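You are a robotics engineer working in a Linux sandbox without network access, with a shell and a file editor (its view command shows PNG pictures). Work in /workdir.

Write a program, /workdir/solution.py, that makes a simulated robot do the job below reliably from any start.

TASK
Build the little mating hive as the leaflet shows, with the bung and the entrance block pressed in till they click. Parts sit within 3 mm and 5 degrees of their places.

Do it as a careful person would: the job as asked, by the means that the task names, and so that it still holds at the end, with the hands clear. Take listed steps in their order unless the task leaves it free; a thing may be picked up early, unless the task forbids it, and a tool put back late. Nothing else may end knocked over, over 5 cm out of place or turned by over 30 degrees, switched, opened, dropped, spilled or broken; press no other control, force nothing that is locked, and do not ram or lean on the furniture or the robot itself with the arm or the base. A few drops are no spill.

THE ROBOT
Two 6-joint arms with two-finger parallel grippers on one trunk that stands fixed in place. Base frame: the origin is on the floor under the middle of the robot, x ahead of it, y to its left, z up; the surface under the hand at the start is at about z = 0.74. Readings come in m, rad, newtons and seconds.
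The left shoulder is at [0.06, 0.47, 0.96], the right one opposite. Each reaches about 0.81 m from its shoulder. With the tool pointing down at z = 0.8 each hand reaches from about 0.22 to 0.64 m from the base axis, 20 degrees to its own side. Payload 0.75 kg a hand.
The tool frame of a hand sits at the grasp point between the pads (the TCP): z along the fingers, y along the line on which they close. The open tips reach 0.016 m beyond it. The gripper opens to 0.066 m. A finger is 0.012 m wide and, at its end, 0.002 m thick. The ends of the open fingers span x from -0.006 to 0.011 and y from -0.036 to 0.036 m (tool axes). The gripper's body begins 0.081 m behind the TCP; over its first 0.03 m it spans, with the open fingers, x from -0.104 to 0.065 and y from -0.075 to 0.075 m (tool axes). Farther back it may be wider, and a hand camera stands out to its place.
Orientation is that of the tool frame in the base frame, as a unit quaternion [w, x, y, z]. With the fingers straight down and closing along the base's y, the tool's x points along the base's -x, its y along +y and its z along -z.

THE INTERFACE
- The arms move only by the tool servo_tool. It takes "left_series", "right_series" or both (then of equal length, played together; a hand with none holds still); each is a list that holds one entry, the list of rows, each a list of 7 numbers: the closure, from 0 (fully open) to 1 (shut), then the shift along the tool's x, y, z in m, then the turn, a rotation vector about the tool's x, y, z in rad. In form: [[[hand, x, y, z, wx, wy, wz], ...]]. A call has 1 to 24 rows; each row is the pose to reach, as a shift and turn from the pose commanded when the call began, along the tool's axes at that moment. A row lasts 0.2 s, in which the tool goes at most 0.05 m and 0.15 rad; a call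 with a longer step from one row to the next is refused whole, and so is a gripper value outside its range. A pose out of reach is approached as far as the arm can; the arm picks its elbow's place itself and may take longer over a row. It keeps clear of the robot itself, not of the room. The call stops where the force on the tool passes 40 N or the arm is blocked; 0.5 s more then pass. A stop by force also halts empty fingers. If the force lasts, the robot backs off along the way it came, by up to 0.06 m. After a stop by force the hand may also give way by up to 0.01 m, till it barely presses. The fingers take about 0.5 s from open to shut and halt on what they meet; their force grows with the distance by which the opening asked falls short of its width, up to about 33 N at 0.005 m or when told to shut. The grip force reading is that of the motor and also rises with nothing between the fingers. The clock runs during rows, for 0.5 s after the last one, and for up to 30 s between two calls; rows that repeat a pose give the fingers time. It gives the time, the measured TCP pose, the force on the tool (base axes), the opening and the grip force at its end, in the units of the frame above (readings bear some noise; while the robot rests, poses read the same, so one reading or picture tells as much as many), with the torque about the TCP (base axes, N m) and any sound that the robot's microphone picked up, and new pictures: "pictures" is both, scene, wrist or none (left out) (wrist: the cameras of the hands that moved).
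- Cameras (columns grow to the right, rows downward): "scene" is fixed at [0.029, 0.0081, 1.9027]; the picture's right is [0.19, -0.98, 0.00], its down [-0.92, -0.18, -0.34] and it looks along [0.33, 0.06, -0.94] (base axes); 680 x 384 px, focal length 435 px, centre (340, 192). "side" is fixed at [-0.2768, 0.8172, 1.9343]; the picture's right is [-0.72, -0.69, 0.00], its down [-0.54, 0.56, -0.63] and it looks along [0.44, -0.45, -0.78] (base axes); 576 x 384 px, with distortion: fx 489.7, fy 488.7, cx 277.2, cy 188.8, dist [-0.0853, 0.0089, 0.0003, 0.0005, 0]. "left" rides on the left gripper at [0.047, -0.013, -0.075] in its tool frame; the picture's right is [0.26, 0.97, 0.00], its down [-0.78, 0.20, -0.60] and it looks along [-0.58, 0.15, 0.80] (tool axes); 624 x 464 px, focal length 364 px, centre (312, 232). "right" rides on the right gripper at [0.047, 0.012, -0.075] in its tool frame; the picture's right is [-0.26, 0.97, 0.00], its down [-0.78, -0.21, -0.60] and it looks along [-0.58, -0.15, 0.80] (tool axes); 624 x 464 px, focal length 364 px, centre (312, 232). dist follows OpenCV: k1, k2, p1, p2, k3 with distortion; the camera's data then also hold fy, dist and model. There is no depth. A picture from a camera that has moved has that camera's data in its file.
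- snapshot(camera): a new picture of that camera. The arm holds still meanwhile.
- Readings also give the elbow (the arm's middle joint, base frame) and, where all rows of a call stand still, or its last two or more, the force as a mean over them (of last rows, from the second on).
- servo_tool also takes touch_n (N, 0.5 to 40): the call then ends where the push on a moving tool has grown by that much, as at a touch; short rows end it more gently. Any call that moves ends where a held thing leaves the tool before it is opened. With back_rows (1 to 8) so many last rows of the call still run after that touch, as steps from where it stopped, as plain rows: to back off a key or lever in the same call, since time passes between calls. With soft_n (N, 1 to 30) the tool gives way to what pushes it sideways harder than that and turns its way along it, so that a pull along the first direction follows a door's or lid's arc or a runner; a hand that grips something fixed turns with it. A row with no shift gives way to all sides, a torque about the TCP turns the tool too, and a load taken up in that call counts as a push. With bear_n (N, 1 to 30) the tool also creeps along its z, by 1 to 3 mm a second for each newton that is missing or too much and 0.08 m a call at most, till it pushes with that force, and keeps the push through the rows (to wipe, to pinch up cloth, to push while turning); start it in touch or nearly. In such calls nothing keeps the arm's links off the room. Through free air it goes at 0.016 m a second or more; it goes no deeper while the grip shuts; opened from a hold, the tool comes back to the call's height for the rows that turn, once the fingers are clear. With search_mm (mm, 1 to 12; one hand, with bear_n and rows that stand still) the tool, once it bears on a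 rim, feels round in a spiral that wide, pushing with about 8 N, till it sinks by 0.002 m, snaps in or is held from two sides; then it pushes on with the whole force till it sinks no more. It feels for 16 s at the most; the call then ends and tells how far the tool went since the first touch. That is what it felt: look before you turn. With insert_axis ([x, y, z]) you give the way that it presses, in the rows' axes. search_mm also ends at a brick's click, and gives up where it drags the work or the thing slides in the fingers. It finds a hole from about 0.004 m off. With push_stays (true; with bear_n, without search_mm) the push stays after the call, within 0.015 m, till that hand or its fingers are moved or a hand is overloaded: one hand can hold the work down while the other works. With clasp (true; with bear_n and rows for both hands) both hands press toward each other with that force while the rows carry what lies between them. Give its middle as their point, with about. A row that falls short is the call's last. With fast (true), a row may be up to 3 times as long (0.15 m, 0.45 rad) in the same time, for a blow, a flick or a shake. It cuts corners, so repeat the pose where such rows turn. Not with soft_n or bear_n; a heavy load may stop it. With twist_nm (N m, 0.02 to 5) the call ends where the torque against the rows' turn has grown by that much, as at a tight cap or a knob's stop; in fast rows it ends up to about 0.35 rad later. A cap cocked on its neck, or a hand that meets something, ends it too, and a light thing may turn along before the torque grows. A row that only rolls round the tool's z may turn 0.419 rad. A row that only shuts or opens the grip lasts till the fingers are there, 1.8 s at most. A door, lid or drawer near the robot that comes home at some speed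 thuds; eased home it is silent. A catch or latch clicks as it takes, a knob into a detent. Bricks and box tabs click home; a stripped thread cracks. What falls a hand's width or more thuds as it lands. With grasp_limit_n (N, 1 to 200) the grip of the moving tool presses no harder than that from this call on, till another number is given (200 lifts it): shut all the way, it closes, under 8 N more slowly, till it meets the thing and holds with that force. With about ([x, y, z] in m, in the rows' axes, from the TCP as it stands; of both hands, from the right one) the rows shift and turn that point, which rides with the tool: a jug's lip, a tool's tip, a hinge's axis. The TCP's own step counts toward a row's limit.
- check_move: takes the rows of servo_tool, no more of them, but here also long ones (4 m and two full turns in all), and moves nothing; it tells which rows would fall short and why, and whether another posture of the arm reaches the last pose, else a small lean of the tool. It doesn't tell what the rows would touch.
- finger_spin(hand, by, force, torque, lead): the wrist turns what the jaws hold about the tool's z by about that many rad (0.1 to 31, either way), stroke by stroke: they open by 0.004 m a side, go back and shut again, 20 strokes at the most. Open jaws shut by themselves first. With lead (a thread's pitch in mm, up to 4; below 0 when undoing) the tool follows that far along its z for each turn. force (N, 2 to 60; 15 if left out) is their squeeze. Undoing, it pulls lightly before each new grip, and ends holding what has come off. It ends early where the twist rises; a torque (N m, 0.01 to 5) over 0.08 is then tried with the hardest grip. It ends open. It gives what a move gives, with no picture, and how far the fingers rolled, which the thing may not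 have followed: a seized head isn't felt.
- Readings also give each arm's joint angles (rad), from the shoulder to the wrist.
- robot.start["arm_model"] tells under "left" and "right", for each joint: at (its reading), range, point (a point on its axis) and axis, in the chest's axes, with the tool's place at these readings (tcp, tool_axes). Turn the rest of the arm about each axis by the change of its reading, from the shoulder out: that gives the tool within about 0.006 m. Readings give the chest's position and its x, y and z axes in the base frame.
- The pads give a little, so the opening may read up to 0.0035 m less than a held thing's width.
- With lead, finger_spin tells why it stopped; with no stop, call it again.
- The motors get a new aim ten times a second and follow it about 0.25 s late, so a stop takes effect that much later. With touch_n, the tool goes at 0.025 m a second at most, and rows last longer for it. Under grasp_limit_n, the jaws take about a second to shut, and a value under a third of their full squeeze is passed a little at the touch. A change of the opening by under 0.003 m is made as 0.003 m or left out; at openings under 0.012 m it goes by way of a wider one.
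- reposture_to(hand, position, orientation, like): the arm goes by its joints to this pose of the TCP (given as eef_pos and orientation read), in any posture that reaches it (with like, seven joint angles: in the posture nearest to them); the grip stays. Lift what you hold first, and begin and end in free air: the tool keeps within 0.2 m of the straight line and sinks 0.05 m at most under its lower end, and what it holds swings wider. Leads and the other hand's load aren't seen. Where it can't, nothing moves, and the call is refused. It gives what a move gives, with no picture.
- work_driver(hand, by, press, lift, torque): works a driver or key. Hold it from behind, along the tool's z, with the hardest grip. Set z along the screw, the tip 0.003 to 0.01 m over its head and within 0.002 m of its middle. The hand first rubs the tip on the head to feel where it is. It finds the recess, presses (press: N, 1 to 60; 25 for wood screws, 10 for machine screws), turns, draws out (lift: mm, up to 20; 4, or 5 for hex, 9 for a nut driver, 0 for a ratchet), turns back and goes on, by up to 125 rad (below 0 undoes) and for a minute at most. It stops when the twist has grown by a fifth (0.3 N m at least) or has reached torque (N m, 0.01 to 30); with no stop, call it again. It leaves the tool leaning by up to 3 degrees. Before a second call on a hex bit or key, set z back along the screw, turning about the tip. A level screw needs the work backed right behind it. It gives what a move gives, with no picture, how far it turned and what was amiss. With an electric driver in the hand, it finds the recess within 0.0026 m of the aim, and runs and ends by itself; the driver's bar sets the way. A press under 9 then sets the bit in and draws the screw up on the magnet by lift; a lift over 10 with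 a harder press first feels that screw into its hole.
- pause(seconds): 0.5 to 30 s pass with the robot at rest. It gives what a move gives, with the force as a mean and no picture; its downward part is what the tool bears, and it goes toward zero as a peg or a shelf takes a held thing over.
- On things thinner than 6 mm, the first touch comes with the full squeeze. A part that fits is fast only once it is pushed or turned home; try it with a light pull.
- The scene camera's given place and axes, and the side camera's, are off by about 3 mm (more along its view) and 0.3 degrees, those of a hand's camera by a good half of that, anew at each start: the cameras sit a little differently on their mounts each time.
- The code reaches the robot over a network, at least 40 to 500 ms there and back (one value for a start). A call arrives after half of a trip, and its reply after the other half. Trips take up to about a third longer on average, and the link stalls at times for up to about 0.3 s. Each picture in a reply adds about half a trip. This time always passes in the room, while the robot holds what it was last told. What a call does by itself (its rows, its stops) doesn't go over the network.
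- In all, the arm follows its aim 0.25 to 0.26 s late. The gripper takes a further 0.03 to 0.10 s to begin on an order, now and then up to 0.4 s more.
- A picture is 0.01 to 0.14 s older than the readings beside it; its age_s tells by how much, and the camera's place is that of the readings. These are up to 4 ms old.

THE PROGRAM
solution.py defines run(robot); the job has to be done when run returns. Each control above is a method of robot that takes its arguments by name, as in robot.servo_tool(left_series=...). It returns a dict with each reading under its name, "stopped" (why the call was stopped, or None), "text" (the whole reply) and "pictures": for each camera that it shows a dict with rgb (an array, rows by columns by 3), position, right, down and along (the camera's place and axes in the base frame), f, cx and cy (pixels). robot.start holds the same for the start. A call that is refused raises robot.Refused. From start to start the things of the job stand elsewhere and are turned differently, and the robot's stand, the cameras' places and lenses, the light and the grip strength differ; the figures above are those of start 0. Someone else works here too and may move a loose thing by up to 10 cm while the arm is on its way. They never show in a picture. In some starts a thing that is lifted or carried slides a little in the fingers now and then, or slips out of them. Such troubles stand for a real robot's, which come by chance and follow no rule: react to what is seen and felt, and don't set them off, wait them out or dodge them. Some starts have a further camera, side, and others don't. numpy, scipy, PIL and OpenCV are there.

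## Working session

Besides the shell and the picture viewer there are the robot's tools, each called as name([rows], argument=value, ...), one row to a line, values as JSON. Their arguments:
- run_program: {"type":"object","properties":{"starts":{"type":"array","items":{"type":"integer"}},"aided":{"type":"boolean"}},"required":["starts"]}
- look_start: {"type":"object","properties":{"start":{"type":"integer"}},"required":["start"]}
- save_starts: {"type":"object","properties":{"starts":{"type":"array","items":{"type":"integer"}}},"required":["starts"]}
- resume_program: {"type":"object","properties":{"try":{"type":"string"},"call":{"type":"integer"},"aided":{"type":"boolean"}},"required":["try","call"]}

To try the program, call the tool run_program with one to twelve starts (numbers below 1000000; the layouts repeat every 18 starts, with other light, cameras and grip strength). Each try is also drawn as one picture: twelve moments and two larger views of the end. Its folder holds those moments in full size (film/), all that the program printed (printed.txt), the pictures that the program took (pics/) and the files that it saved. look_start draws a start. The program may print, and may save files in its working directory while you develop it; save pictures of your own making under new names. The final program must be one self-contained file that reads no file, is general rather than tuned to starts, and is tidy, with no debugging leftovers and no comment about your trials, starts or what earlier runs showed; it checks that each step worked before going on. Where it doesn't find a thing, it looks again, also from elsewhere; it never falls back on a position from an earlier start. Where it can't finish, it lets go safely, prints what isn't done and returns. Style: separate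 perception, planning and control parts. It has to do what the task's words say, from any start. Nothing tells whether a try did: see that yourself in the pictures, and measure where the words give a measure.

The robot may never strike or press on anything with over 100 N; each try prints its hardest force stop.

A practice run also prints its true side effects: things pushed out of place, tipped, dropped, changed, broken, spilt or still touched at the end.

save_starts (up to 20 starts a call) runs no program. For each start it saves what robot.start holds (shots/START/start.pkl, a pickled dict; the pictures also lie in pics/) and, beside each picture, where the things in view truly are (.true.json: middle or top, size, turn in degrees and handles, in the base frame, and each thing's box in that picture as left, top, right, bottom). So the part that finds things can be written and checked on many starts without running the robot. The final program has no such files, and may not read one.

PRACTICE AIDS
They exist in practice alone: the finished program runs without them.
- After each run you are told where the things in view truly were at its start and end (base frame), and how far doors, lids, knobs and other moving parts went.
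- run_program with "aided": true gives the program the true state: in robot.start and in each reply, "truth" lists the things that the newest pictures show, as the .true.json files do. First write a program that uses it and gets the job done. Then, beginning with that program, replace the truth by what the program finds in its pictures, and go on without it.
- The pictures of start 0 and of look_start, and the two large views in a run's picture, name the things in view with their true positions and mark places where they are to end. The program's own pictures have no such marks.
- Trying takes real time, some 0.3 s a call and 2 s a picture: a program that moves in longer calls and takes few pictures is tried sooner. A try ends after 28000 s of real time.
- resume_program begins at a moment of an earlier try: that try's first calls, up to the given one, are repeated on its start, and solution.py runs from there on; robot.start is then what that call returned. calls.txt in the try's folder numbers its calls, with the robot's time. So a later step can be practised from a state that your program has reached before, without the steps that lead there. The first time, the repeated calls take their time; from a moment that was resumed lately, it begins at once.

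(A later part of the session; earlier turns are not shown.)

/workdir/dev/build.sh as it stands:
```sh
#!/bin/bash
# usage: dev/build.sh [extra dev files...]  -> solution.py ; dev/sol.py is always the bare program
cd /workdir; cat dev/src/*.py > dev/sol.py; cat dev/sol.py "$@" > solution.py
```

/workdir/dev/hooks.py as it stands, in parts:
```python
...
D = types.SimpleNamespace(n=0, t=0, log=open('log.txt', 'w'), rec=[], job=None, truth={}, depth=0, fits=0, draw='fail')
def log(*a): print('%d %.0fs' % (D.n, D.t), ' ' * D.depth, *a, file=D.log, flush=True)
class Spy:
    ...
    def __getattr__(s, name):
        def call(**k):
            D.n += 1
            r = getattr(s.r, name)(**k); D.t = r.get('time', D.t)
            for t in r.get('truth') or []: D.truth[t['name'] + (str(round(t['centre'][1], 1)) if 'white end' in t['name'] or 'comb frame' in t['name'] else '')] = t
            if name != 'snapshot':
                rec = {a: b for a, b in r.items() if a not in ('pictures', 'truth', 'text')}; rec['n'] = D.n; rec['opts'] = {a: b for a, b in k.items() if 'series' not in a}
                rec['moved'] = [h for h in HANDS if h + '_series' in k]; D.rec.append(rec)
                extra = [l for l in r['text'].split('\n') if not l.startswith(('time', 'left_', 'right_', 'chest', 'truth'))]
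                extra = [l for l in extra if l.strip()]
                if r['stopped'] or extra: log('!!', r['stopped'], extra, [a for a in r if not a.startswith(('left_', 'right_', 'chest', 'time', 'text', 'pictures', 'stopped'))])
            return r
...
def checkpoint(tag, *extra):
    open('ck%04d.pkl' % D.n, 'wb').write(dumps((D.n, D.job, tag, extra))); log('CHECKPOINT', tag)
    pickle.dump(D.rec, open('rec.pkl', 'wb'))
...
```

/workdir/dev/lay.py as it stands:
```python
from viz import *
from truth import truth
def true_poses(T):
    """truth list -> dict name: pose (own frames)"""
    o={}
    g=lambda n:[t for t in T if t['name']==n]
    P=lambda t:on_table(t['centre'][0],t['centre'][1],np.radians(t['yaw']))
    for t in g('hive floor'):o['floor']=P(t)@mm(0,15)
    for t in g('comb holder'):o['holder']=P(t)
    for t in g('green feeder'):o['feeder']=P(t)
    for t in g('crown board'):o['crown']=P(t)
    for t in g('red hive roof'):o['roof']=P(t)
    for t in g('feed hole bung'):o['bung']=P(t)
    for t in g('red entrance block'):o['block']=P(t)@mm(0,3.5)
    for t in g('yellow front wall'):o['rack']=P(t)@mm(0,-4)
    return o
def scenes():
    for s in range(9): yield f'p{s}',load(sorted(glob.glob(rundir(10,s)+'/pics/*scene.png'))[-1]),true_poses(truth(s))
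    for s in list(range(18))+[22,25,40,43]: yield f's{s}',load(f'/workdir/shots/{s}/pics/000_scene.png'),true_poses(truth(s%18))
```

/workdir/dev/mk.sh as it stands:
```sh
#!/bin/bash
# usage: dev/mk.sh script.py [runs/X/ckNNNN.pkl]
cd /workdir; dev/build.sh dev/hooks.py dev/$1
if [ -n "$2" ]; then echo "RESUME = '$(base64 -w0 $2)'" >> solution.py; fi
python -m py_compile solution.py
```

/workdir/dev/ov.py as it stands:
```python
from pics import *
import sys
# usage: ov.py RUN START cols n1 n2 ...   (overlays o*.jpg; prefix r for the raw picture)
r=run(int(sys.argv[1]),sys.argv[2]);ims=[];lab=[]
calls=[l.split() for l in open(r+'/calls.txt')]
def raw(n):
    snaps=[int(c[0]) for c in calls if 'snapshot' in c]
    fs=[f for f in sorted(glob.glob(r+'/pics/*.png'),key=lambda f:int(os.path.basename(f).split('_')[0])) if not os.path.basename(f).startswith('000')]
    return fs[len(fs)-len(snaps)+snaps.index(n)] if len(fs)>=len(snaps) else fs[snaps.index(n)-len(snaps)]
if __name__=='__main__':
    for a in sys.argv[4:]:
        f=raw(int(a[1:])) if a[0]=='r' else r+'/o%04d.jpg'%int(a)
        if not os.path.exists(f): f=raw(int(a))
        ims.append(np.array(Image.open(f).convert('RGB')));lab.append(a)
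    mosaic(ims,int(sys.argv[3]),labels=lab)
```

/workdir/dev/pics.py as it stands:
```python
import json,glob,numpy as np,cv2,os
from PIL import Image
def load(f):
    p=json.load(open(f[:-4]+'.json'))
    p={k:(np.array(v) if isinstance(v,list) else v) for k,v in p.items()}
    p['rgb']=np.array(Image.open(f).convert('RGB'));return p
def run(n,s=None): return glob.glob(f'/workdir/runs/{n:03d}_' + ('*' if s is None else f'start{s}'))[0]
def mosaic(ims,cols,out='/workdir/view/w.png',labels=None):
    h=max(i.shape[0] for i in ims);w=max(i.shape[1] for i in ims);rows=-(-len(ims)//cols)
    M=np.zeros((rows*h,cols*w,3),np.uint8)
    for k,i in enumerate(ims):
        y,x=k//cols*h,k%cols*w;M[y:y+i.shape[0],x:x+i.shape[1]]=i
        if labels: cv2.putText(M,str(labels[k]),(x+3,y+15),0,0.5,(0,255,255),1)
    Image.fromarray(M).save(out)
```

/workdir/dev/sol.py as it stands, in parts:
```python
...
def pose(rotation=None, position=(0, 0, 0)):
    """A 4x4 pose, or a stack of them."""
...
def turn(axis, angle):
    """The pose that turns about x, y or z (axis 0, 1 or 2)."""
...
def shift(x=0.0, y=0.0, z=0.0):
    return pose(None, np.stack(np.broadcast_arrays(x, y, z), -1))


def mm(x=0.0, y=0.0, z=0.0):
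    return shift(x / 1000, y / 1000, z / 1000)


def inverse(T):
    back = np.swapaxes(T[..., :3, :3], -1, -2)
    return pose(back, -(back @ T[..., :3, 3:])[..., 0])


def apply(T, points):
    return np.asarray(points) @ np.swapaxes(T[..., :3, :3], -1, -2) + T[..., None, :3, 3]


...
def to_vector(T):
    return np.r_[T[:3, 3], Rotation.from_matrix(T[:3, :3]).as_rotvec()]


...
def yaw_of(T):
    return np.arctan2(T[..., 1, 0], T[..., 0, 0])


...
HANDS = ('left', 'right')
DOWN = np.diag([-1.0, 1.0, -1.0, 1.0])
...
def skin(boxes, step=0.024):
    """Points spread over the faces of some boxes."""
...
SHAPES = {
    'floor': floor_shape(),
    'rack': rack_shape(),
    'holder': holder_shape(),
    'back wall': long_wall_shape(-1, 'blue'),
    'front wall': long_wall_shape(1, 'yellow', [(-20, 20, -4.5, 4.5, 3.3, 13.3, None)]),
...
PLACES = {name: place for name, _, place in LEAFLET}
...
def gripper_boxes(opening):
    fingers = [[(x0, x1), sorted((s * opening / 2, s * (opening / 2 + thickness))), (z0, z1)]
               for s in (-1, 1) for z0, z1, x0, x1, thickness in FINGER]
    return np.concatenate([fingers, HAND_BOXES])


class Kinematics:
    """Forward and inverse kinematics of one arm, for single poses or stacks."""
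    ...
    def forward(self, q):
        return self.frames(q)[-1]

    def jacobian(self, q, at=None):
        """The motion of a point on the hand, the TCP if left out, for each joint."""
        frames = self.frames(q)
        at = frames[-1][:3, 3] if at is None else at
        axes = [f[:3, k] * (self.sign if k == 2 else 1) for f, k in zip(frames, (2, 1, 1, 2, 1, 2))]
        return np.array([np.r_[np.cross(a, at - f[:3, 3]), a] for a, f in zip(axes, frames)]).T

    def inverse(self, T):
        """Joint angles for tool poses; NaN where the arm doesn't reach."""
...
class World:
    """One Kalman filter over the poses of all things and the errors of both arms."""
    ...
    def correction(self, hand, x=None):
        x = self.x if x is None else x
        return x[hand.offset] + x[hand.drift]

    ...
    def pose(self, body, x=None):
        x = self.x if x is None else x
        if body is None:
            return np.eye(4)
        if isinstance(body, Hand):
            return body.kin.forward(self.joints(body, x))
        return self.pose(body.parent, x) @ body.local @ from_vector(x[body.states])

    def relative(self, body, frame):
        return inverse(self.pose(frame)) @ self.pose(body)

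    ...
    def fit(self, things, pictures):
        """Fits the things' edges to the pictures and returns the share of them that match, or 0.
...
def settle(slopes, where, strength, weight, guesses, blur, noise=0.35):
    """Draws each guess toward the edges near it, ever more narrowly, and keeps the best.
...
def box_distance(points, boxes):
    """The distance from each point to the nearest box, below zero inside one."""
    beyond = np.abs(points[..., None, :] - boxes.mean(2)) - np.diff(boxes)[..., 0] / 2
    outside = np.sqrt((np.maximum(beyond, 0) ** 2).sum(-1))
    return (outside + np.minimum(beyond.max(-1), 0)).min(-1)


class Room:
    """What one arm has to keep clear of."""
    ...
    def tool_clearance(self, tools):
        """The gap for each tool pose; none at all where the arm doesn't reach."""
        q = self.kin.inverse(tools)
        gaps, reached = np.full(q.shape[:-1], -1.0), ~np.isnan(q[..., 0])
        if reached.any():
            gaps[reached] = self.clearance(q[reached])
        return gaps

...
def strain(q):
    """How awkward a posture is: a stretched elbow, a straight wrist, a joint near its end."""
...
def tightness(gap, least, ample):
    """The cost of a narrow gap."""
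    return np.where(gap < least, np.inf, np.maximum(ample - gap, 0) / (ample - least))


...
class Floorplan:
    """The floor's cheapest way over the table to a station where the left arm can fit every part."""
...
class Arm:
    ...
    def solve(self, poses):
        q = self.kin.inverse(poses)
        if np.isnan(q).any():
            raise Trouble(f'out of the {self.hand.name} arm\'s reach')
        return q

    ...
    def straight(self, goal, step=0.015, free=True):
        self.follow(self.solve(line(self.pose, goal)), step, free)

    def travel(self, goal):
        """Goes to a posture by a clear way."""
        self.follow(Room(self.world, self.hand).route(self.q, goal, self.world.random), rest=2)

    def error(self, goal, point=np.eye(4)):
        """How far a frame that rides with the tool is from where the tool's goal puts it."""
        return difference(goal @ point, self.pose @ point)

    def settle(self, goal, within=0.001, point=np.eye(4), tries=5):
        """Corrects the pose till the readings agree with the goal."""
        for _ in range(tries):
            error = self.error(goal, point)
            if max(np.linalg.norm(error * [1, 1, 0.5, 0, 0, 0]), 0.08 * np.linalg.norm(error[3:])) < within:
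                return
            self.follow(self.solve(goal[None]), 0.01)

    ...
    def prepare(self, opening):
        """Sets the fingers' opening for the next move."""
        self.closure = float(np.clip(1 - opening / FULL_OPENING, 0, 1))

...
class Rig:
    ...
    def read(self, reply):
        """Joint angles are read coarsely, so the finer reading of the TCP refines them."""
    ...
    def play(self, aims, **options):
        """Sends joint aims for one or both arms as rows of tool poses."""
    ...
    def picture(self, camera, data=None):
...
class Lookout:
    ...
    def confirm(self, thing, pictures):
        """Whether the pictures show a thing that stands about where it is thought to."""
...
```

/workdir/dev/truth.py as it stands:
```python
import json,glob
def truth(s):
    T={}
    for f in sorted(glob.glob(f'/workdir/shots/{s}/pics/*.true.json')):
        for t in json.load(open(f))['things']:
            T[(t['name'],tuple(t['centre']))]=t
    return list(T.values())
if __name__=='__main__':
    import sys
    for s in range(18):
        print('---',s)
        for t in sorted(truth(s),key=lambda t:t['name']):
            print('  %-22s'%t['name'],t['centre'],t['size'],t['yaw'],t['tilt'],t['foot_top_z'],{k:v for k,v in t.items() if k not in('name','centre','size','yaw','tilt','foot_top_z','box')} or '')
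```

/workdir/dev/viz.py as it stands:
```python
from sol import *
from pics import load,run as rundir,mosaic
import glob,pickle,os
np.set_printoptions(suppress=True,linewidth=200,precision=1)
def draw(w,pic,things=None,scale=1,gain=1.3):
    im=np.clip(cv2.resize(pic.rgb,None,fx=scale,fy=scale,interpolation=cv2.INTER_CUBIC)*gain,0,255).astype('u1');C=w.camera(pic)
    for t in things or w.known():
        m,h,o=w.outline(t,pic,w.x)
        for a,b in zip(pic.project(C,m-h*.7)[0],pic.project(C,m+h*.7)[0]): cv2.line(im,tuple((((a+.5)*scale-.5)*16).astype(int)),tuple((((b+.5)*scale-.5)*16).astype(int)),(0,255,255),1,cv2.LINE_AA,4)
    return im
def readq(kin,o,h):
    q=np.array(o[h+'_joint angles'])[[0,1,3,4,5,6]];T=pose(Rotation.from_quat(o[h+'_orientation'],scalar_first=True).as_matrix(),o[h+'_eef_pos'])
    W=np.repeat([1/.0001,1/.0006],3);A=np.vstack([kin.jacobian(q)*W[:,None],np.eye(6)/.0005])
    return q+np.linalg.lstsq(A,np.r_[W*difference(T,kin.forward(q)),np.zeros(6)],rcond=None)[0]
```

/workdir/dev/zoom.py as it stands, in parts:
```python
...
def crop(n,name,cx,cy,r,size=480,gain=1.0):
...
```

```bash
cd /workdir/dev; python - <<'E'
p='hooks.py';s=open(p).read()
s=s.replace("extra = [l for l in extra if l.strip()]","extra = [l for l in extra if l.strip() and 'joints allow' not in l]")
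s=s.replace(", [a for a in r if not a.startswith(('left_', 'right_', 'chest', 'time', 'text', 'pictures', 'stopped'))])",", [a for a in r if not a.startswith(('left', 'right', 'chest', 'time', 'text', 'pictures', 'stopped'))])")
open(p,'w').write(s)
import sys;sys.argv=['',18,1]
from ov import *
ims=[];lab=[]
for n in (242,246,250,254,257):
    im=Image.open(raw(n)).convert('RGB').crop((200,90,450,250)).resize((750,480),Image.BICUBIC);ims.append(np.clip(np.array(im)*2.0,0,255).astype('u1'));lab.append(str(n))
ims.append(np.array(Image.open(r+'/o0226.jpg').resize((750,480))));lab.append('226')
mosaic(ims,2,labels=lab)
E
```

```text
(no output)
```

View /workdir/view/w.png

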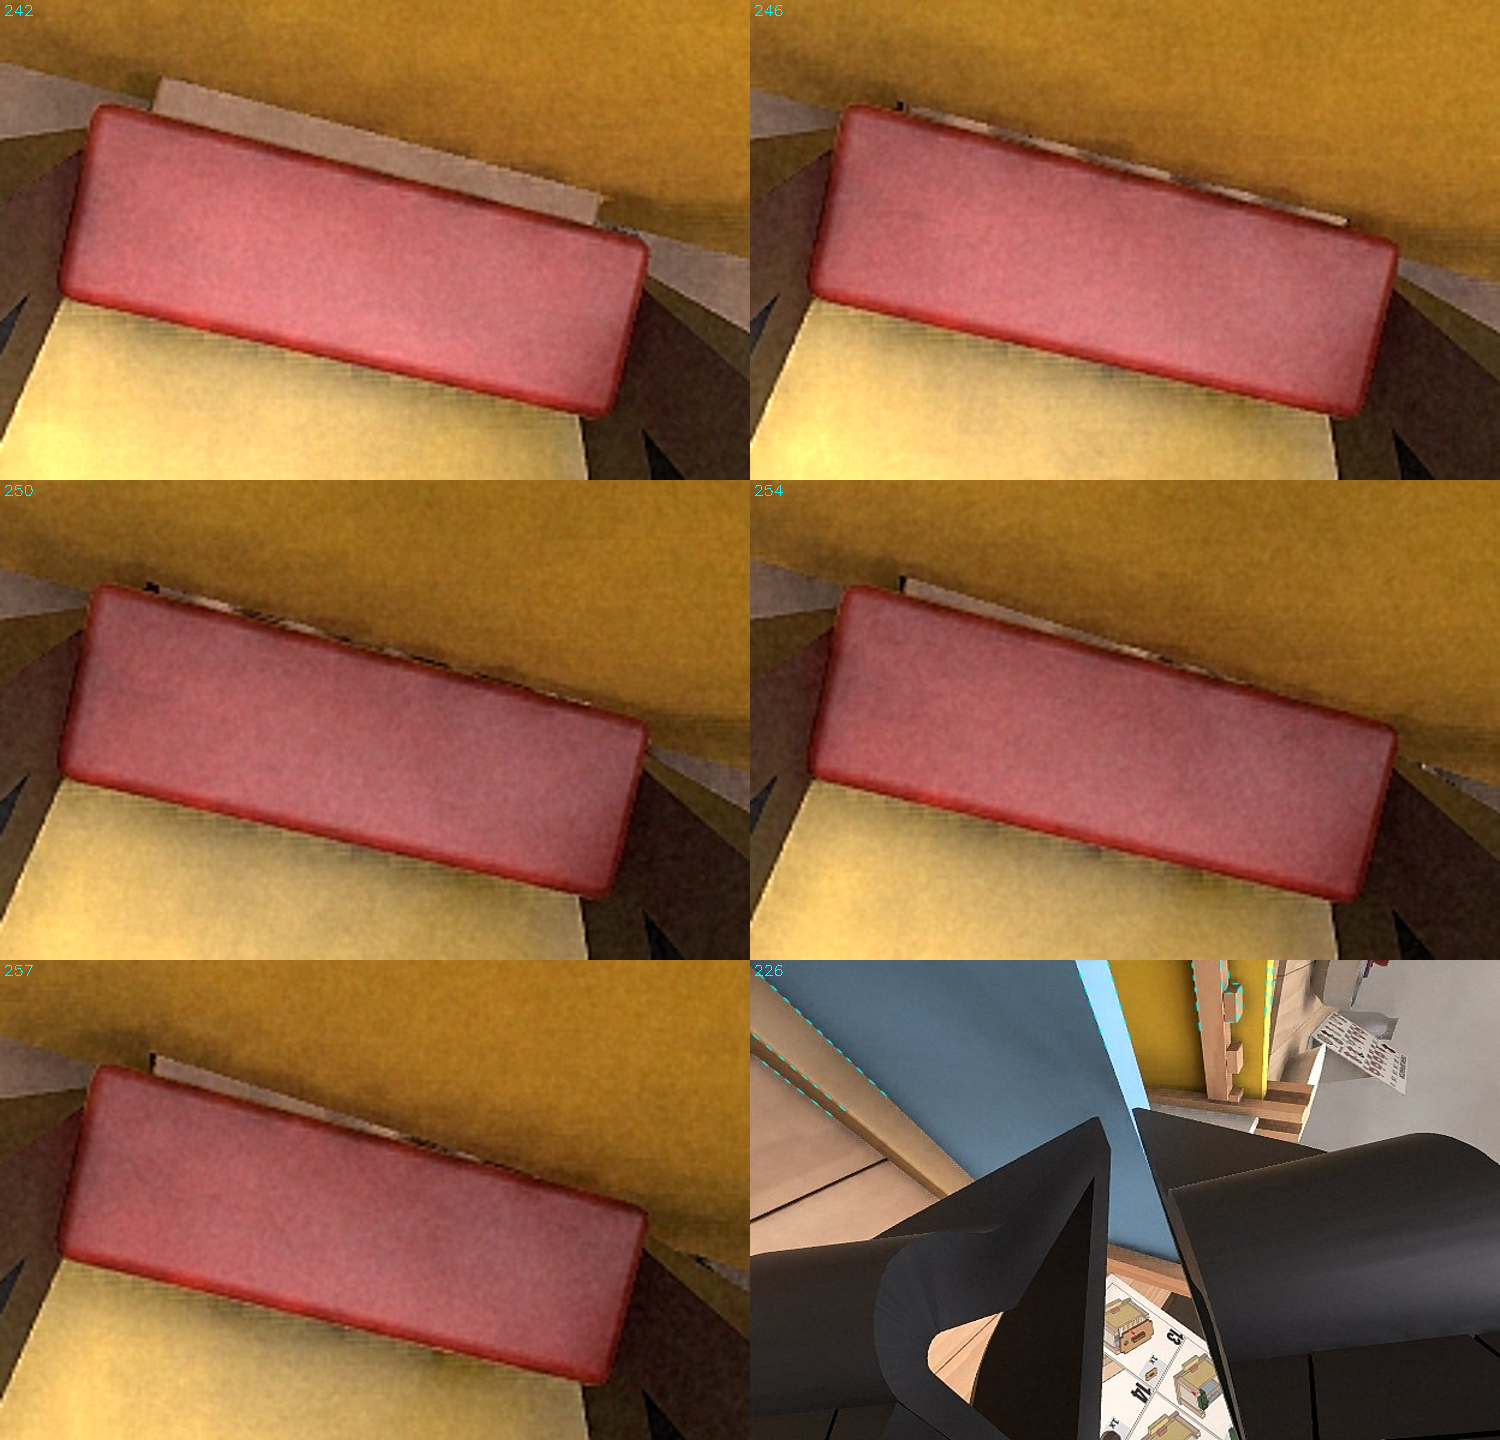

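```bash
cd /workdir; cat > dev/s4.py <<'E'
KP=np.array([155,260,230,80,80,20.])
def rd(h):
    r=D.rec[-1]; return np.array(r[h+'_ft_force'])
def loaded(arm,q,force,point):
    tau=arm.kin.jacobian(q,(arm.kin.forward(q)@point)[:3,3])[:3].T@force
    give=tau/KP
    return q-arm.world.correction(arm.hand)+arm.lag[:,0]+give+0.5*np.clip(give,-arm.lag[:,1],arm.lag[:,1])
def script(job, tag,*extra):
    w=job.world; L,R=job.left,job.right; F=lambda: w.pose(job.floor); b=w['block']; fw=w['front wall']
    hive=lambda v: F()[:3,:3].T@v
    place=lambda: F()@shift(x=w.relative(w['front wall'],job.floor)[0,3])@PLACES['block']@mm(z=.8)
    tool=lambda out,up=0,x=0: place()@mm(x,-out,up)@w.relative(L.hand,b)
    TIP=mm(3,0,16)
    def look(cams=('left',)):
        pics=[job.rig.picture(c) for c in cams]
        w.fit([b,fw,job.floor],pics)
        log('block at',to_vector(inverse(place())@w.pose(b))*1e3,'wall',to_vector(inverse(PLACES['front wall'])@w.relative(w['front wall'],job.floor))*1e3)
    def show(t):
        log(t,'L',to_vector(inverse(place())@w.pose(b))*1e3,'F',hive(rd('left')),'R',(w.relative(R.hand,job.floor)@TIP)[:3,3]*1e3,'F',hive(rd('right')),'w %.1f'%(R.hand.opening*1e3))
    if tag=='held':
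        opts=np.array([mm(0,66,z)@turn(2,h)@turn(0,-t)@turn(2,r)@DOWN@inverse(TIP) for z in (35,45,55,65) for t in np.radians([50,60,70,80]) for h in np.radians(range(-45,46,15)) for r in np.arange(4)*np.pi/2])
        room=Room(w,R.hand,[],0.0,other_arm=False)
        cost=strain(R.kin.inverse(F()@opts))+tightness(room.tool_clearance(F()@mm(y=6)@opts),0.004,0.012)*.3+np.abs((opts@TIP)[:,2,3])*5; log(np.sort(cost)[:9]*100)
        T=opts[np.argmin(cost)]; log(T[:3,2]*100,T[:3,0]*100,(T@TIP)[:3,3]*1e3)
        out=lambda d: F()@mm(0,d,0)@T
        R.prepare(0); R.travel(R.solve(out(40)))
        job.lookout.confirm(job.floor,[job.rig.picture('right')])
        R.straight(out(12),0.01); R.settle(out(6),0.001,TIP,tries=2)
        R.straight(out(-1),0.004,False); show('touch'); log(R.q*100)
        qR=R.solve(out(-1))
        L.travel(L.solve(tool(35,25))); look(HANDS)
        L.straight(tool(16,3),0.008); look()
        point=w.relative(b,L.hand)
        for o in (14,12): L.settle(tool(o,1),0.0004,point,2)
        L.straight(tool(1,0),0.003,False); show('tap'); look()
        checkpoint('in',qR); tag='in'; extra=(qR,)
    if tag=='in':
        qR,=extra
        point=w.relative(b,L.hand)@mm(0,5,8); goal=tool(0,0); trim=np.zeros(3)
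        for n in range(3,40,3):
            at=goal@point; at[:3,:3]=Rotation.from_rotvec(trim).as_matrix()@at[:3,:3]
            job.rig.play({L:[loaded(L,L.solve(at@inverse(point)),F()[:3,:3]@[0,n,-3-.1*n],point)]*3,R:[loaded(R,qR,F()[:3,:3]@[0,-n+2,0],TIP)]*3}); show(n)
            trim+=0.8*L.error(goal)[3:]
            if n%9==0: job.rig.picture('left')
            if 'click' in job.rig.heard: break
        job.rig.picture('left')
E
dev/mk.sh s4.py runs/016_start1/ck0221.pkl
```

```text
(no output)
```

resume_program(try="016_start1", call=221)

```text
start 1: the program ran to its end; ended at 400 s after 31 calls; force stops 1, the hardest at 40 N; side effects: nuc front is still touched; nuc back is still touched; nuc door is still touched; picture: runs/019_start1/film.png
truly, at the start (base frame, m): hive floor middle [0.479, 0.13, 0.81], turned -115.0 degrees; blue back wall middle [0.591, 0.481, 0.798], turned -84.0 degrees; white end wall middle [0.476, 0.537, 0.798], turned -84.0 degrees; white end wall middle [0.491, 0.402, 0.798], turned -84.0 degrees; yellow front wall middle [0.543, 0.476, 0.798], turned -84.0 degrees; green feeder middle [0.29, 0.137, 0.788], turned -26.0 degrees; white queen excluder middle [0.252, -0.309, 0.801], turned -96.0 degrees; small comb frame middle [0.272, -0.122, 0.805], turned -96.0 degrees; small comb frame middle [0.267, -0.169, 0.805], turned -96.0 degrees; small comb frame middle [0.262, -0.216, 0.805], turned -96.0 degrees; small comb frame middle [0.257, -0.263, 0.805], turned -96.0 degrees; crown board middle [0.306, 0.462, 0.751], turned -74.0 degrees; red hive roof middle [0.494, -0.193, 0.763], turned 177.0 degrees; red entrance block middle [0.219, 0.242, 0.748], turned -69.0 degrees; feed hole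 bung middle [0.296, 0.255, 0.751], turned 28.0 degrees; comb holder middle [0.262, -0.216, 0.788], turned -96.0 degrees
truly, at the end (base frame, m): hive floor middle [0.389, 0.194, 0.81], turned -155.0 degrees; blue back wall middle [0.418, 0.13, 0.806], turned -155.0 degrees; white end wall middle [0.491, 0.226, 0.806], turned -65.0 degrees; white end wall middle [0.298, 0.136, 0.806], turned -65.0 degrees; yellow front wall middle [0.371, 0.231, 0.81], turned -155.0 degrees; green feeder middle [0.236, 0.04, 0.788], turned -1.0 degrees; white queen excluder middle [0.252, -0.309, 0.801], turned -96.0 degrees; small comb frame middle [0.272, -0.122, 0.805], turned -96.0 degrees; small comb frame middle [0.267, -0.169, 0.805], turned -96.0 degrees; small comb frame middle [0.262, -0.216, 0.805], turned -96.0 degrees; small comb frame middle [0.257, -0.263, 0.805], turned -96.0 degrees; crown board middle [0.306, 0.462, 0.751], turned -74.0 degrees; red hive roof middle [0.494, -0.193, 0.763], turned 177.0 degrees; red entrance block middle [0.367, 0.241, 0.768], turned -155.0 degrees; feed hole bung middle [0.422, 0.659, 0.751], turned -176.0 degrees; board holder middle [0.537, 0.475, 0.751], turned -84.0 degrees
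252 ); show(n)
    ~~~~~~~~~~~~^^^^^^^^^^^^^^^^^^^^^^^^^^^^^^^^^^^^^^^^^^^^^^^^^^^^^^^^^^^^^^^^^^^^^^^^^^^^^^^^^^^^^^^^^^^^^^^^^^^^^^^^^^^^^^^^^^^^^^^^^^
  File "solution.py", line 1834, in play
    try: _play(s, aims, **o)
         ~~~~~^^^^^^^^^^^^^^
  File "solution.py", line 1393, in play
    raise Stopped(reply['stopped'])
sol.Stopped: stopped in row 3 (right hand): the force on the tool passed its limit at 40 N (the readings are from after the stop); the commanded pose is now the measured one
```

```bash
cd /workdir; cat runs/019_start1/log.txt | cut -c1-220
```

```text
221 0s  [140.  140.  141.  141.8 154.9 173.6   inf   inf   inf]
221 0s  [-49.2 -85.3 -17.4] [ 86.6 -50.    0. ] [ 0. 66. 65.]
223 365s  fit floor [223] 0.88 chi 6/5 0.88x25 0.94x15
226 368s  touch L [-119.8 -377.4   16.7   21.2   -3.5 -448.1] F [-5.2 -3.3 -8.4] R [-0.9 65.1 65.2] F [19.2 10.3  9.9] w 0.0
226 368s  [ 84.5 109.9 120.7 219.2  78.3 -91.8]
230 375s  fit block [229, 230] 0.93 chi 17/17 1.00x41 0.99x50 0.88x120
230 375s  block at [ -2.7 -35.3  28.6  -3.8   4.7   1.1] wall [ 0.6 -0.6  0.7 -0.6  0.4 -0.9]
232 378s  fit block [232] 0.92 chi 5/13 0.93x41 0.89x68 0.95x26
232 378s  block at [  1.2 -17.5  -1.4 -10.7   2.4   1.2] wall [ 0.6 -0.6  0.7 -0.7  0.2 -0.9]
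237 384s  tap L [ 0.3 -2.5 -1.7 -7.6 -0.8  5.1] F [  4.4 -10.7   8.6] R [-3.7 65.8 65.5] F [5.5 3.5 4.3] w 0.0
238 384s  fit block [238] 0.80 chi 12/7 0.99x25 0.96x19 0.11x13
238 384s  block at [ 0.3 -3.8 -3.  -9.  -2.1  5.3] wall [ 0.6 -0.6  0.7 -0.4  0.2 -0.8]
238 384s  CHECKPOINT in
239 386s  3 L [ 0.7 -1.6 -2.6 -8.5 -3.6  7.2] F [-0.  -5.7  0.3] R [-2.9 65.5 65.1] F [0.5 1.1 1.5] w 0.0
240 387s  6 L [ 0.3 -0.9 -2.  -3.5  2.9 -2.7] F [ 0.5 -7.8  1.8] R [-2.6 65.6 64.8] F [-6.   2.9 -2.4] w 0.0
241 389s  9 L [-0.  -0.3 -1.6  0.3  4.  -1.3] F [  3.7 -13.6   2.2] R [-2.7 66.3 65. ] F [-1.3  6.9 -1.4] w 0.0
243 390s  12 L [-0.1  0.1 -1.1  5.6 -0.4 -1.6] F [  3.6 -16.9   4.8] R [-2.6 66.4 64.8] F [-8.8  9.7 -4. ] w 0.0
244 392s  15 L [ 0.1  0.1 -1.1  4.1 -5.8  1.5] F [  3.  -22.2   1.1] R [-2.5 66.5 64.9] F [ 4.1 16.8  0.3] w 0.0
245 393s  !! None ['heard: snap'] ['heard']
245 393s  18 L [-0.1  1.3 -0.7  7.   0.  -4.6] F [ -0.8 -25.2   2.5] R [-2.1 66.4 64.8] F [10.  23.6  1.9] w 0.0
247 394s  21 L [ 0.   1.4 -0.8  5.3 -2.6 -4.1] F [  0.7 -27.7  -0.5] R [-2.1 66.6 65. ] F [ 4.3 23.6  1.1] w 0.0
248 396s  24 L [ 0.2  1.8 -1.  -1.4 -4.9 -1.6] F [ -0.4 -32.3  -0. ] R [-2.3 67.  65.4] F [ 1.2 25.7 -1.8] w 0.0
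249 397s  27 L [ 0.4  2.9 -0.9 -2.7 -4.   2.3] F [ -0.  -32.4   1.2] R [-2.9 68.1 65.7] F [-1.4 27.3 -2.9] w 0.0
251 399s  30 L [ 0.4  5.5  0.3  5.1 -4.1  9.9] F [  1.5 -30.7  -1.7] R [-4.2 69.9 68.4] F [ 2.7 33.2  0.2] w 0.0
252 400s  !! stopped in row 3 (right hand): the force on the tool passed its limit at 40 N (the readings are from after the stop); the commanded pose is now the measured one ['stops so far: 1, the hardest at 40 N', 'stop
252 400s  Traceback (most recent call last):
  File "solution.py", line 1899, in run
    try: script(D.job, tag, *extra)
         ~~~~~~^^^^^^^^^^^^^^^^^^^^
  File "solution.py", line 1943, in script
    job.rig.play({L:[loaded(L,L.solve(at@inverse(point)),F()[:3,:3]@[0,n,-3-.1*n],point)]*3,R:[loaded(R,qR,F()[:3,:3]@[0,-n+2,0],TIP)]*3}); show(n)
    ~~~~~~~~~~~~^^^^^^^^^^^^^^^^^^^^^^^^^^^^^^^^^^^^^^^^^^^^^^^^^^^^^^^^^^^^^^^^^^^^^^^^^^^^^^^^^^^^^^^^^^^^^^^^^^^^^^^^^^^^^^^^^^^^^^^^^^
  File "solution.py", line 1834, in play
    try: _play(s, aims, **o)
         ~~~~~^^^^^^^^^^^^^^
  File "solution.py", line 1393, in play
    raise Stopped(reply['stopped'])
sol.Stopped: stopped in row 3 (right hand): the force on the tool passed its limit at 40 N (the readings are from after the stop); the commanded pose is now the measured one

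252 400s  CHECKPOINT crash
```

```bash
cd /workdir
cat > /tmp/b.py <<'E'
import sys;sys.path.insert(0,'/workdir/dev')
from lay import *
for s in range(18):
    T=true_poses(truth(s));print(s,*['%s %.2f %.2f %4.0f'%(k[:4],*T[k][:2,3],np.degrees(yaw_of(T[k]))) for k in ('floor','rack','holder','roof','crown')],sep=' | ')
st=pickle.load(open('/workdir/shots/1/start.pkl','rb'));print([j['range'] for j in st['arm_model']['right']['joints']] if 'joints' in st['arm_model']['right'] else st['arm_model']['right'])
hive=np.concatenate([SHAPES['floor'].bulk,[[(-.1,.1),(-.0643,.0643),(0,.116)]]])
body=skin(gripper_boxes(0.0)[np.r_[2:6,8:17]],0.012)
B=[];meta=[]
for z in (45,60,75,90):
 for h in range(-60,61,10):
  for l in range(40,90,10):
    for r in (90,270,0,180):
      T=mm(0,66.5,z)@turn(2,np.radians(h))@turn(0,np.radians(-l))@turn(2,np.radians(r))@DOWN@mm(-3,0,-16)
      P=apply(T,body);g=min(box_distance(P,hive).min(),P[:,2].min()-.008)
      if g>0.001:B.append(T);meta.append((z,h,l,r,round(g*1e3)))
meta=np.array(meta)
for z in (45,60,75,90):
  for r in (0,90,180,270):print(z,r,{l:(int(meta[m,1].min()),int(meta[m,1].max())) for l in range(40,90,10) for m in [(meta[:,0]==z)&(meta[:,2]==l)&(meta[:,3]==r)] if m.any()})
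B=np.array(B);k=Kinematics('right')
w=World()
F=Floorplan(w)
for zmax in (60,75,90):
  br=np.full(F.work.shape,np.inf);ok=F.work<3
  br[ok]=np.concatenate([strain(k.inverse(p[:,None]@B[meta[:,0]<=zmax])).min(-1) for p in np.array_split(F.poses[ok],20)])
  print(zmax)
  for iy,yaw in enumerate(np.degrees(F.YAWS)):
    t=F.work[...,iy]+br[...,iy];i=np.unravel_index(t.argmin(),t.shape)
    if np.isfinite(t.min()):print('%4.0f work %.2f | total %.2f brace %.2f at %.2f %.2f  n: %d xmax %.2f'%(yaw,F.work[...,iy].min(),t.min(),br[i+(iy,)],F.XS[i[0]],F.YS[i[1]],(t<2.5).sum(),F.XS[(t<2.5).any(1)].max(initial=0)))
E
python /tmp/b.py
```

```text
0 | floo 0.56 0.14 -141 | rack 0.56 0.49  -89 | hold 0.34 -0.17  -86 | roof 0.63 -0.24  -98 | crow 0.38 0.51   82
1 | floo 0.49 0.12 -115 | rack 0.54 0.48  -84 | hold 0.26 -0.22  -96 | roof 0.49 -0.19  177 | crow 0.31 0.46  -74
2 | floo 0.59 0.09 -100 | rack 0.57 0.44  -83 | hold 0.35 -0.18  -94 | roof 0.59 -0.25   76 | crow 0.39 0.49  -89
3 | floo 0.55 0.17  -94 | rack 0.62 0.49  -95 | hold 0.39 -0.14  -96 | roof 0.60 -0.11   92 | crow 0.38 0.48 -109
4 | floo 0.63 0.13  -96 | rack 0.66 0.48  -80 | hold 0.41 -0.18  -88 | roof 0.63 -0.17 -180 | crow 0.44 0.52  -82
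5 | floo 0.57 0.02 -105 | rack 0.64 0.36  -96 | hold 0.40 -0.32  -88 | roof 0.65 -0.34   -4 | crow 0.41 0.33   74
6 | floo 0.58 0.13    5 | rack 0.58 0.43  -93 | hold 0.37 -0.25  -97 | roof 0.60 -0.14    2 | crow 0.36 0.46 -102
7 | floo 0.54 0.04 -118 | rack 0.65 0.35  -98 | hold 0.35 -0.27  -93 | roof 0.57 -0.27  -85 | crow 0.42 0.42  -98
8 | floo 0.54 0.06   20 | rack 0.64 0.46 -100 | hold 0.35 -0.24  -89 | roof 0.54 -0.27   76 | crow 0.39 0.41  -97
9 | floo 0.59 0.02 -159 | rack 0.57 0.33  -88 | hold 0.35 -0.34  -88 | roof 0.59 -0.29   48 | crow 0.39 0.39  100
10 | floo 0.55 0.00 -114 | rack 0.54 0.33  -79 | hold 0.33 -0.30  -90 | roof 0.55 -0.32  104 | crow 0.33 0.35  -76
11 | floo 0.48 0.07   80 | rack 0.50 0.45  -85 | hold 0.30 -0.26  -96 | roof 0.49 -0.30   84 | crow 0.32 0.40  -87
12 | floo 0.50 0.10  -76 | rack 0.44 0.47  -89 | hold 0.26 -0.23  -91 | roof 0.47 -0.21  -86 | crow 0.27 0.42  -80
13 | floo 0.59 0.08  -11 | rack 0.62 0.34 -100 | hold 0.40 -0.34  -84 | roof 0.67 -0.36   82 | crow 0.40 0.32  -86
14 | floo 0.50 0.23    2 | rack 0.53 0.47  -97 | hold 0.32 -0.20  -81 | roof 0.54 -0.17 -114 | crow 0.34 0.48  -94
15 | floo 0.52 0.03  -33 | rack 0.50 0.34 -102 | hold 0.32 -0.35  -77 | roof 0.61 -0.31  -82 | crow 0.32 0.33  -85
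16 | floo 0.53 0.04 -172 | rack 0.58 0.33  -90 | hold 0.31 -0.32  -81 | roof 0.57 -0.33   14 | crow 0.37 0.33  -66
17 | floo 0.47 0.06   77 | rack 0.56 0.35  -78 | hold 0.29 -0.30  -89 | roof 0.52 -0.40  104 | crow 0.33 0.44  -70
{'at': [0.88593, 0.1885, 0.0, 1.34949, -0.00087, 1.61687, 0.88418], 'range': [[-3.05433, 3.05433], [-1.81514, 1.22173], [0.0, 0.0], [0.03491, 3.10669], [-3.05433, 3.05433], [-1.8326, 2.19911], [-3.05433, 3.05433]], 'point': [[0.06, -0.47, -0.0481], [0.06, -0.47, 0.0], [0.06, -0.47, 0.0], [0.1326, -0.3811, 0.2835], [0.259, -0.2263, 0.2901], [0.3222, -0.1489, 0.2934], [0.3214, -0.15, 0.1886]], 'axis': [[0.0, 0.0, 1.0], [-0.7746, 0.6325, 0.0], [0.0, 0.0, 0.0], [-0.7746, 0.6325, 0.0], [0.6322, 0.7741, 0.0328], [-0.7745, 0.6325, -0.001], [-0.0077, -0.011, -0.9999]], 'slides': [False, False, False, False, False, False, False], 'tcp': [0.3207, -0.1511, 0.0936], 'tool_axes': [[-1.0, -0.0009, 0.0069], [-0.001, 0.9999, -0.011], [-0.0069, -0.011, -0.9999]]}
45 0 {40: (-10, 10), 50: (-20, 30), 60: (-30, 40)}
45 90 {40: (-10, 10), 50: (-30, 30)}
45 180 {40: (-10, 10), 50: (-30, 20), 60: (-40, 30)}
45 270 {40: (0, 0), 50: (-20, 20), 60: (-30, 30), 70: (-40, 40)}
60 0 {40: (-10, 10), 50: (-20, 30), 60: (-30, 40), 70: (-40, 40)}
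60 90 {40: (-10, 10), 50: (-30, 30), 60: (-30, 30)}
60 180 {40: (-10, 10), 50: (-30, 20), 60: (-40, 30), 70: (-40, 40)}
60 270 {40: (0, 0), 50: (-20, 20), 60: (-30, 30), 70: (-40, 40), 80: (-40, 40)}
75 0 {40: (-10, 10), 50: (-20, 30), 60: (-30, 40), 70: (-40, 40), 80: (-40, 40)}
75 90 {40: (-10, 10), 50: (-30, 30), 60: (-30, 30)}
75 180 {40: (-10, 10), 50: (-30, 20), 60: (-40, 30), 70: (-40, 40), 80: (-40, 40)}
75 270 {40: (0, 0), 50: (-20, 20), 60: (-30, 30), 70: (-40, 40), 80: (-40, 40)}
90 0 {40: (-10, 10), 50: (-20, 30), 60: (-30, 40), 70: (-40, 40), 80: (-40, 40)}
90 90 {40: (-10, 10), 50: (-30, 30), 60: (-40, 40), 70: (-40, 40)}
90 180 {40: (-10, 10), 50: (-30, 20), 60: (-40, 30), 70: (-40, 40), 80: (-40, 40)}
90 270 {40: (0, 0), 50: (-20, 20), 60: (-30, 30), 70: (-40, 40), 80: (-40, 40)}
60
-180 work 0.62 | total 0.62 brace 0.00 at 0.32 0.16  n: 45 xmax 0.44
-165 work 0.64 | total 0.65 brace 0.01 at 0.38 0.18  n: 51 xmax 0.46
-150 work 1.28 | total 1.69 brace 0.20 at 0.38 0.20  n: 21 xmax 0.44
-135 work 2.15 | total 2.95 brace 0.00 at 0.32 0.10  n: 0 xmax 0.00
-120 work 1.15 | total 1.16 brace 0.01 at 0.32 0.10  n: 14 xmax 0.36
-105 work 0.62 | total 2.64 brace 0.67 at 0.32 0.06  n: 0 xmax 0.00
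  75 work 1.36 | total 2.32 brace 0.97 at 0.32 0.16  n: 2 xmax 0.32
  90 work 0.76 | total 0.81 brace 0.06 at 0.32 0.16  n: 11 xmax 0.38
 105 work 0.66 | total 0.68 brace 0.00 at 0.34 0.18  n: 20 xmax 0.40
 120 work 0.76 | total 0.85 brace 0.00 at 0.34 0.18  n: 20 xmax 0.42
 135 work 0.87 | total 0.97 brace 0.10 at 0.36 0.22  n: 17 xmax 0.40
 150 work 0.78 | total 0.78 brace 0.00 at 0.32 0.16  n: 21 xmax 0.40
 165 work 0.64 | total 0.64 brace 0.00 at 0.32 0.16  n: 32 xmax 0.42
75
-180 work 0.62 | total 0.62 brace 0.00 at 0.32 0.16  n: 45 xmax 0.44
-165 work 0.64 | total 0.65 brace 0.01 at 0.38 0.18  n: 52 xmax 0.46
-150 work 1.28 | total 1.65 brace 0.16 at 0.38 0.20  n: 23 xmax 0.44
-135 work 2.15 | total 2.95 brace 0.00 at 0.32 0.10  n: 0 xmax 0.00
-120 work 1.15 | total 1.16 brace 0.01 at 0.32 0.10  n: 14 xmax 0.36
-105 work 0.62 | total 2.49 brace 1.24 at 0.32 0.08  n: 1 xmax 0.32
  75 work 1.36 | total 2.02 brace 0.66 at 0.32 0.16  n: 2 xmax 0.32
  90 work 0.76 | total 0.80 brace 0.04 at 0.32 0.16  n: 12 xmax 0.38
 105 work 0.66 | total 0.68 brace 0.00 at 0.34 0.18  n: 20 xmax 0.40
 120 work 0.76 | total 0.83 brace 0.04 at 0.36 0.20  n: 21 xmax 0.42
 135 work 0.87 | total 0.94 brace 0.07 at 0.36 0.22  n: 18 xmax 0.42
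 150 work 0.78 | total 0.78 brace 0.00 at 0.32 0.16  n: 21 xmax 0.40
 165 work 0.64 | total 0.64 brace 0.00 at 0.32 0.16  n: 32 xmax 0.42
90
-180 work 0.62 | total 0.62 brace 0.00 at 0.32 0.16  n: 46 xmax 0.44
-165 work 0.64 | total 0.65 brace 0.01 at 0.38 0.18  n: 53 xmax 0.46
-150 work 1.28 | total 1.61 brace 0.17 at 0.40 0.20  n: 25 xmax 0.44
-135 work 2.15 | total 2.95 brace 0.00 at 0.32 0.10  n: 0 xmax 0.00
-120 work 1.15 | total 1.15 brace 0.00 at 0.32 0.10  n: 15 xmax 0.36
-105 work 0.62 | total 2.27 brace 1.03 at 0.32 0.08  n: 2 xmax 0.32
  75 work 1.36 | total 1.95 brace 0.59 at 0.32 0.16  n: 2 xmax 0.32
  90 work 0.76 | total 0.79 brace 0.03 at 0.32 0.16  n: 13 xmax 0.38
 105 work 0.66 | total 0.68 brace 0.00 at 0.34 0.18  n: 21 xmax 0.40
 120 work 0.76 | total 0.82 brace 0.03 at 0.36 0.20  n: 22 xmax 0.42
 135 work 0.87 | total 0.91 brace 0.04 at 0.36 0.22  n: 18 xmax 0.42
 150 work 0.78 | total 0.78 brace 0.00 at 0.32 0.16  n: 21 xmax 0.40
 165 work 0.64 | total 0.64 brace 0.00 at 0.32 0.16  n: 33 xmax 0.42
```

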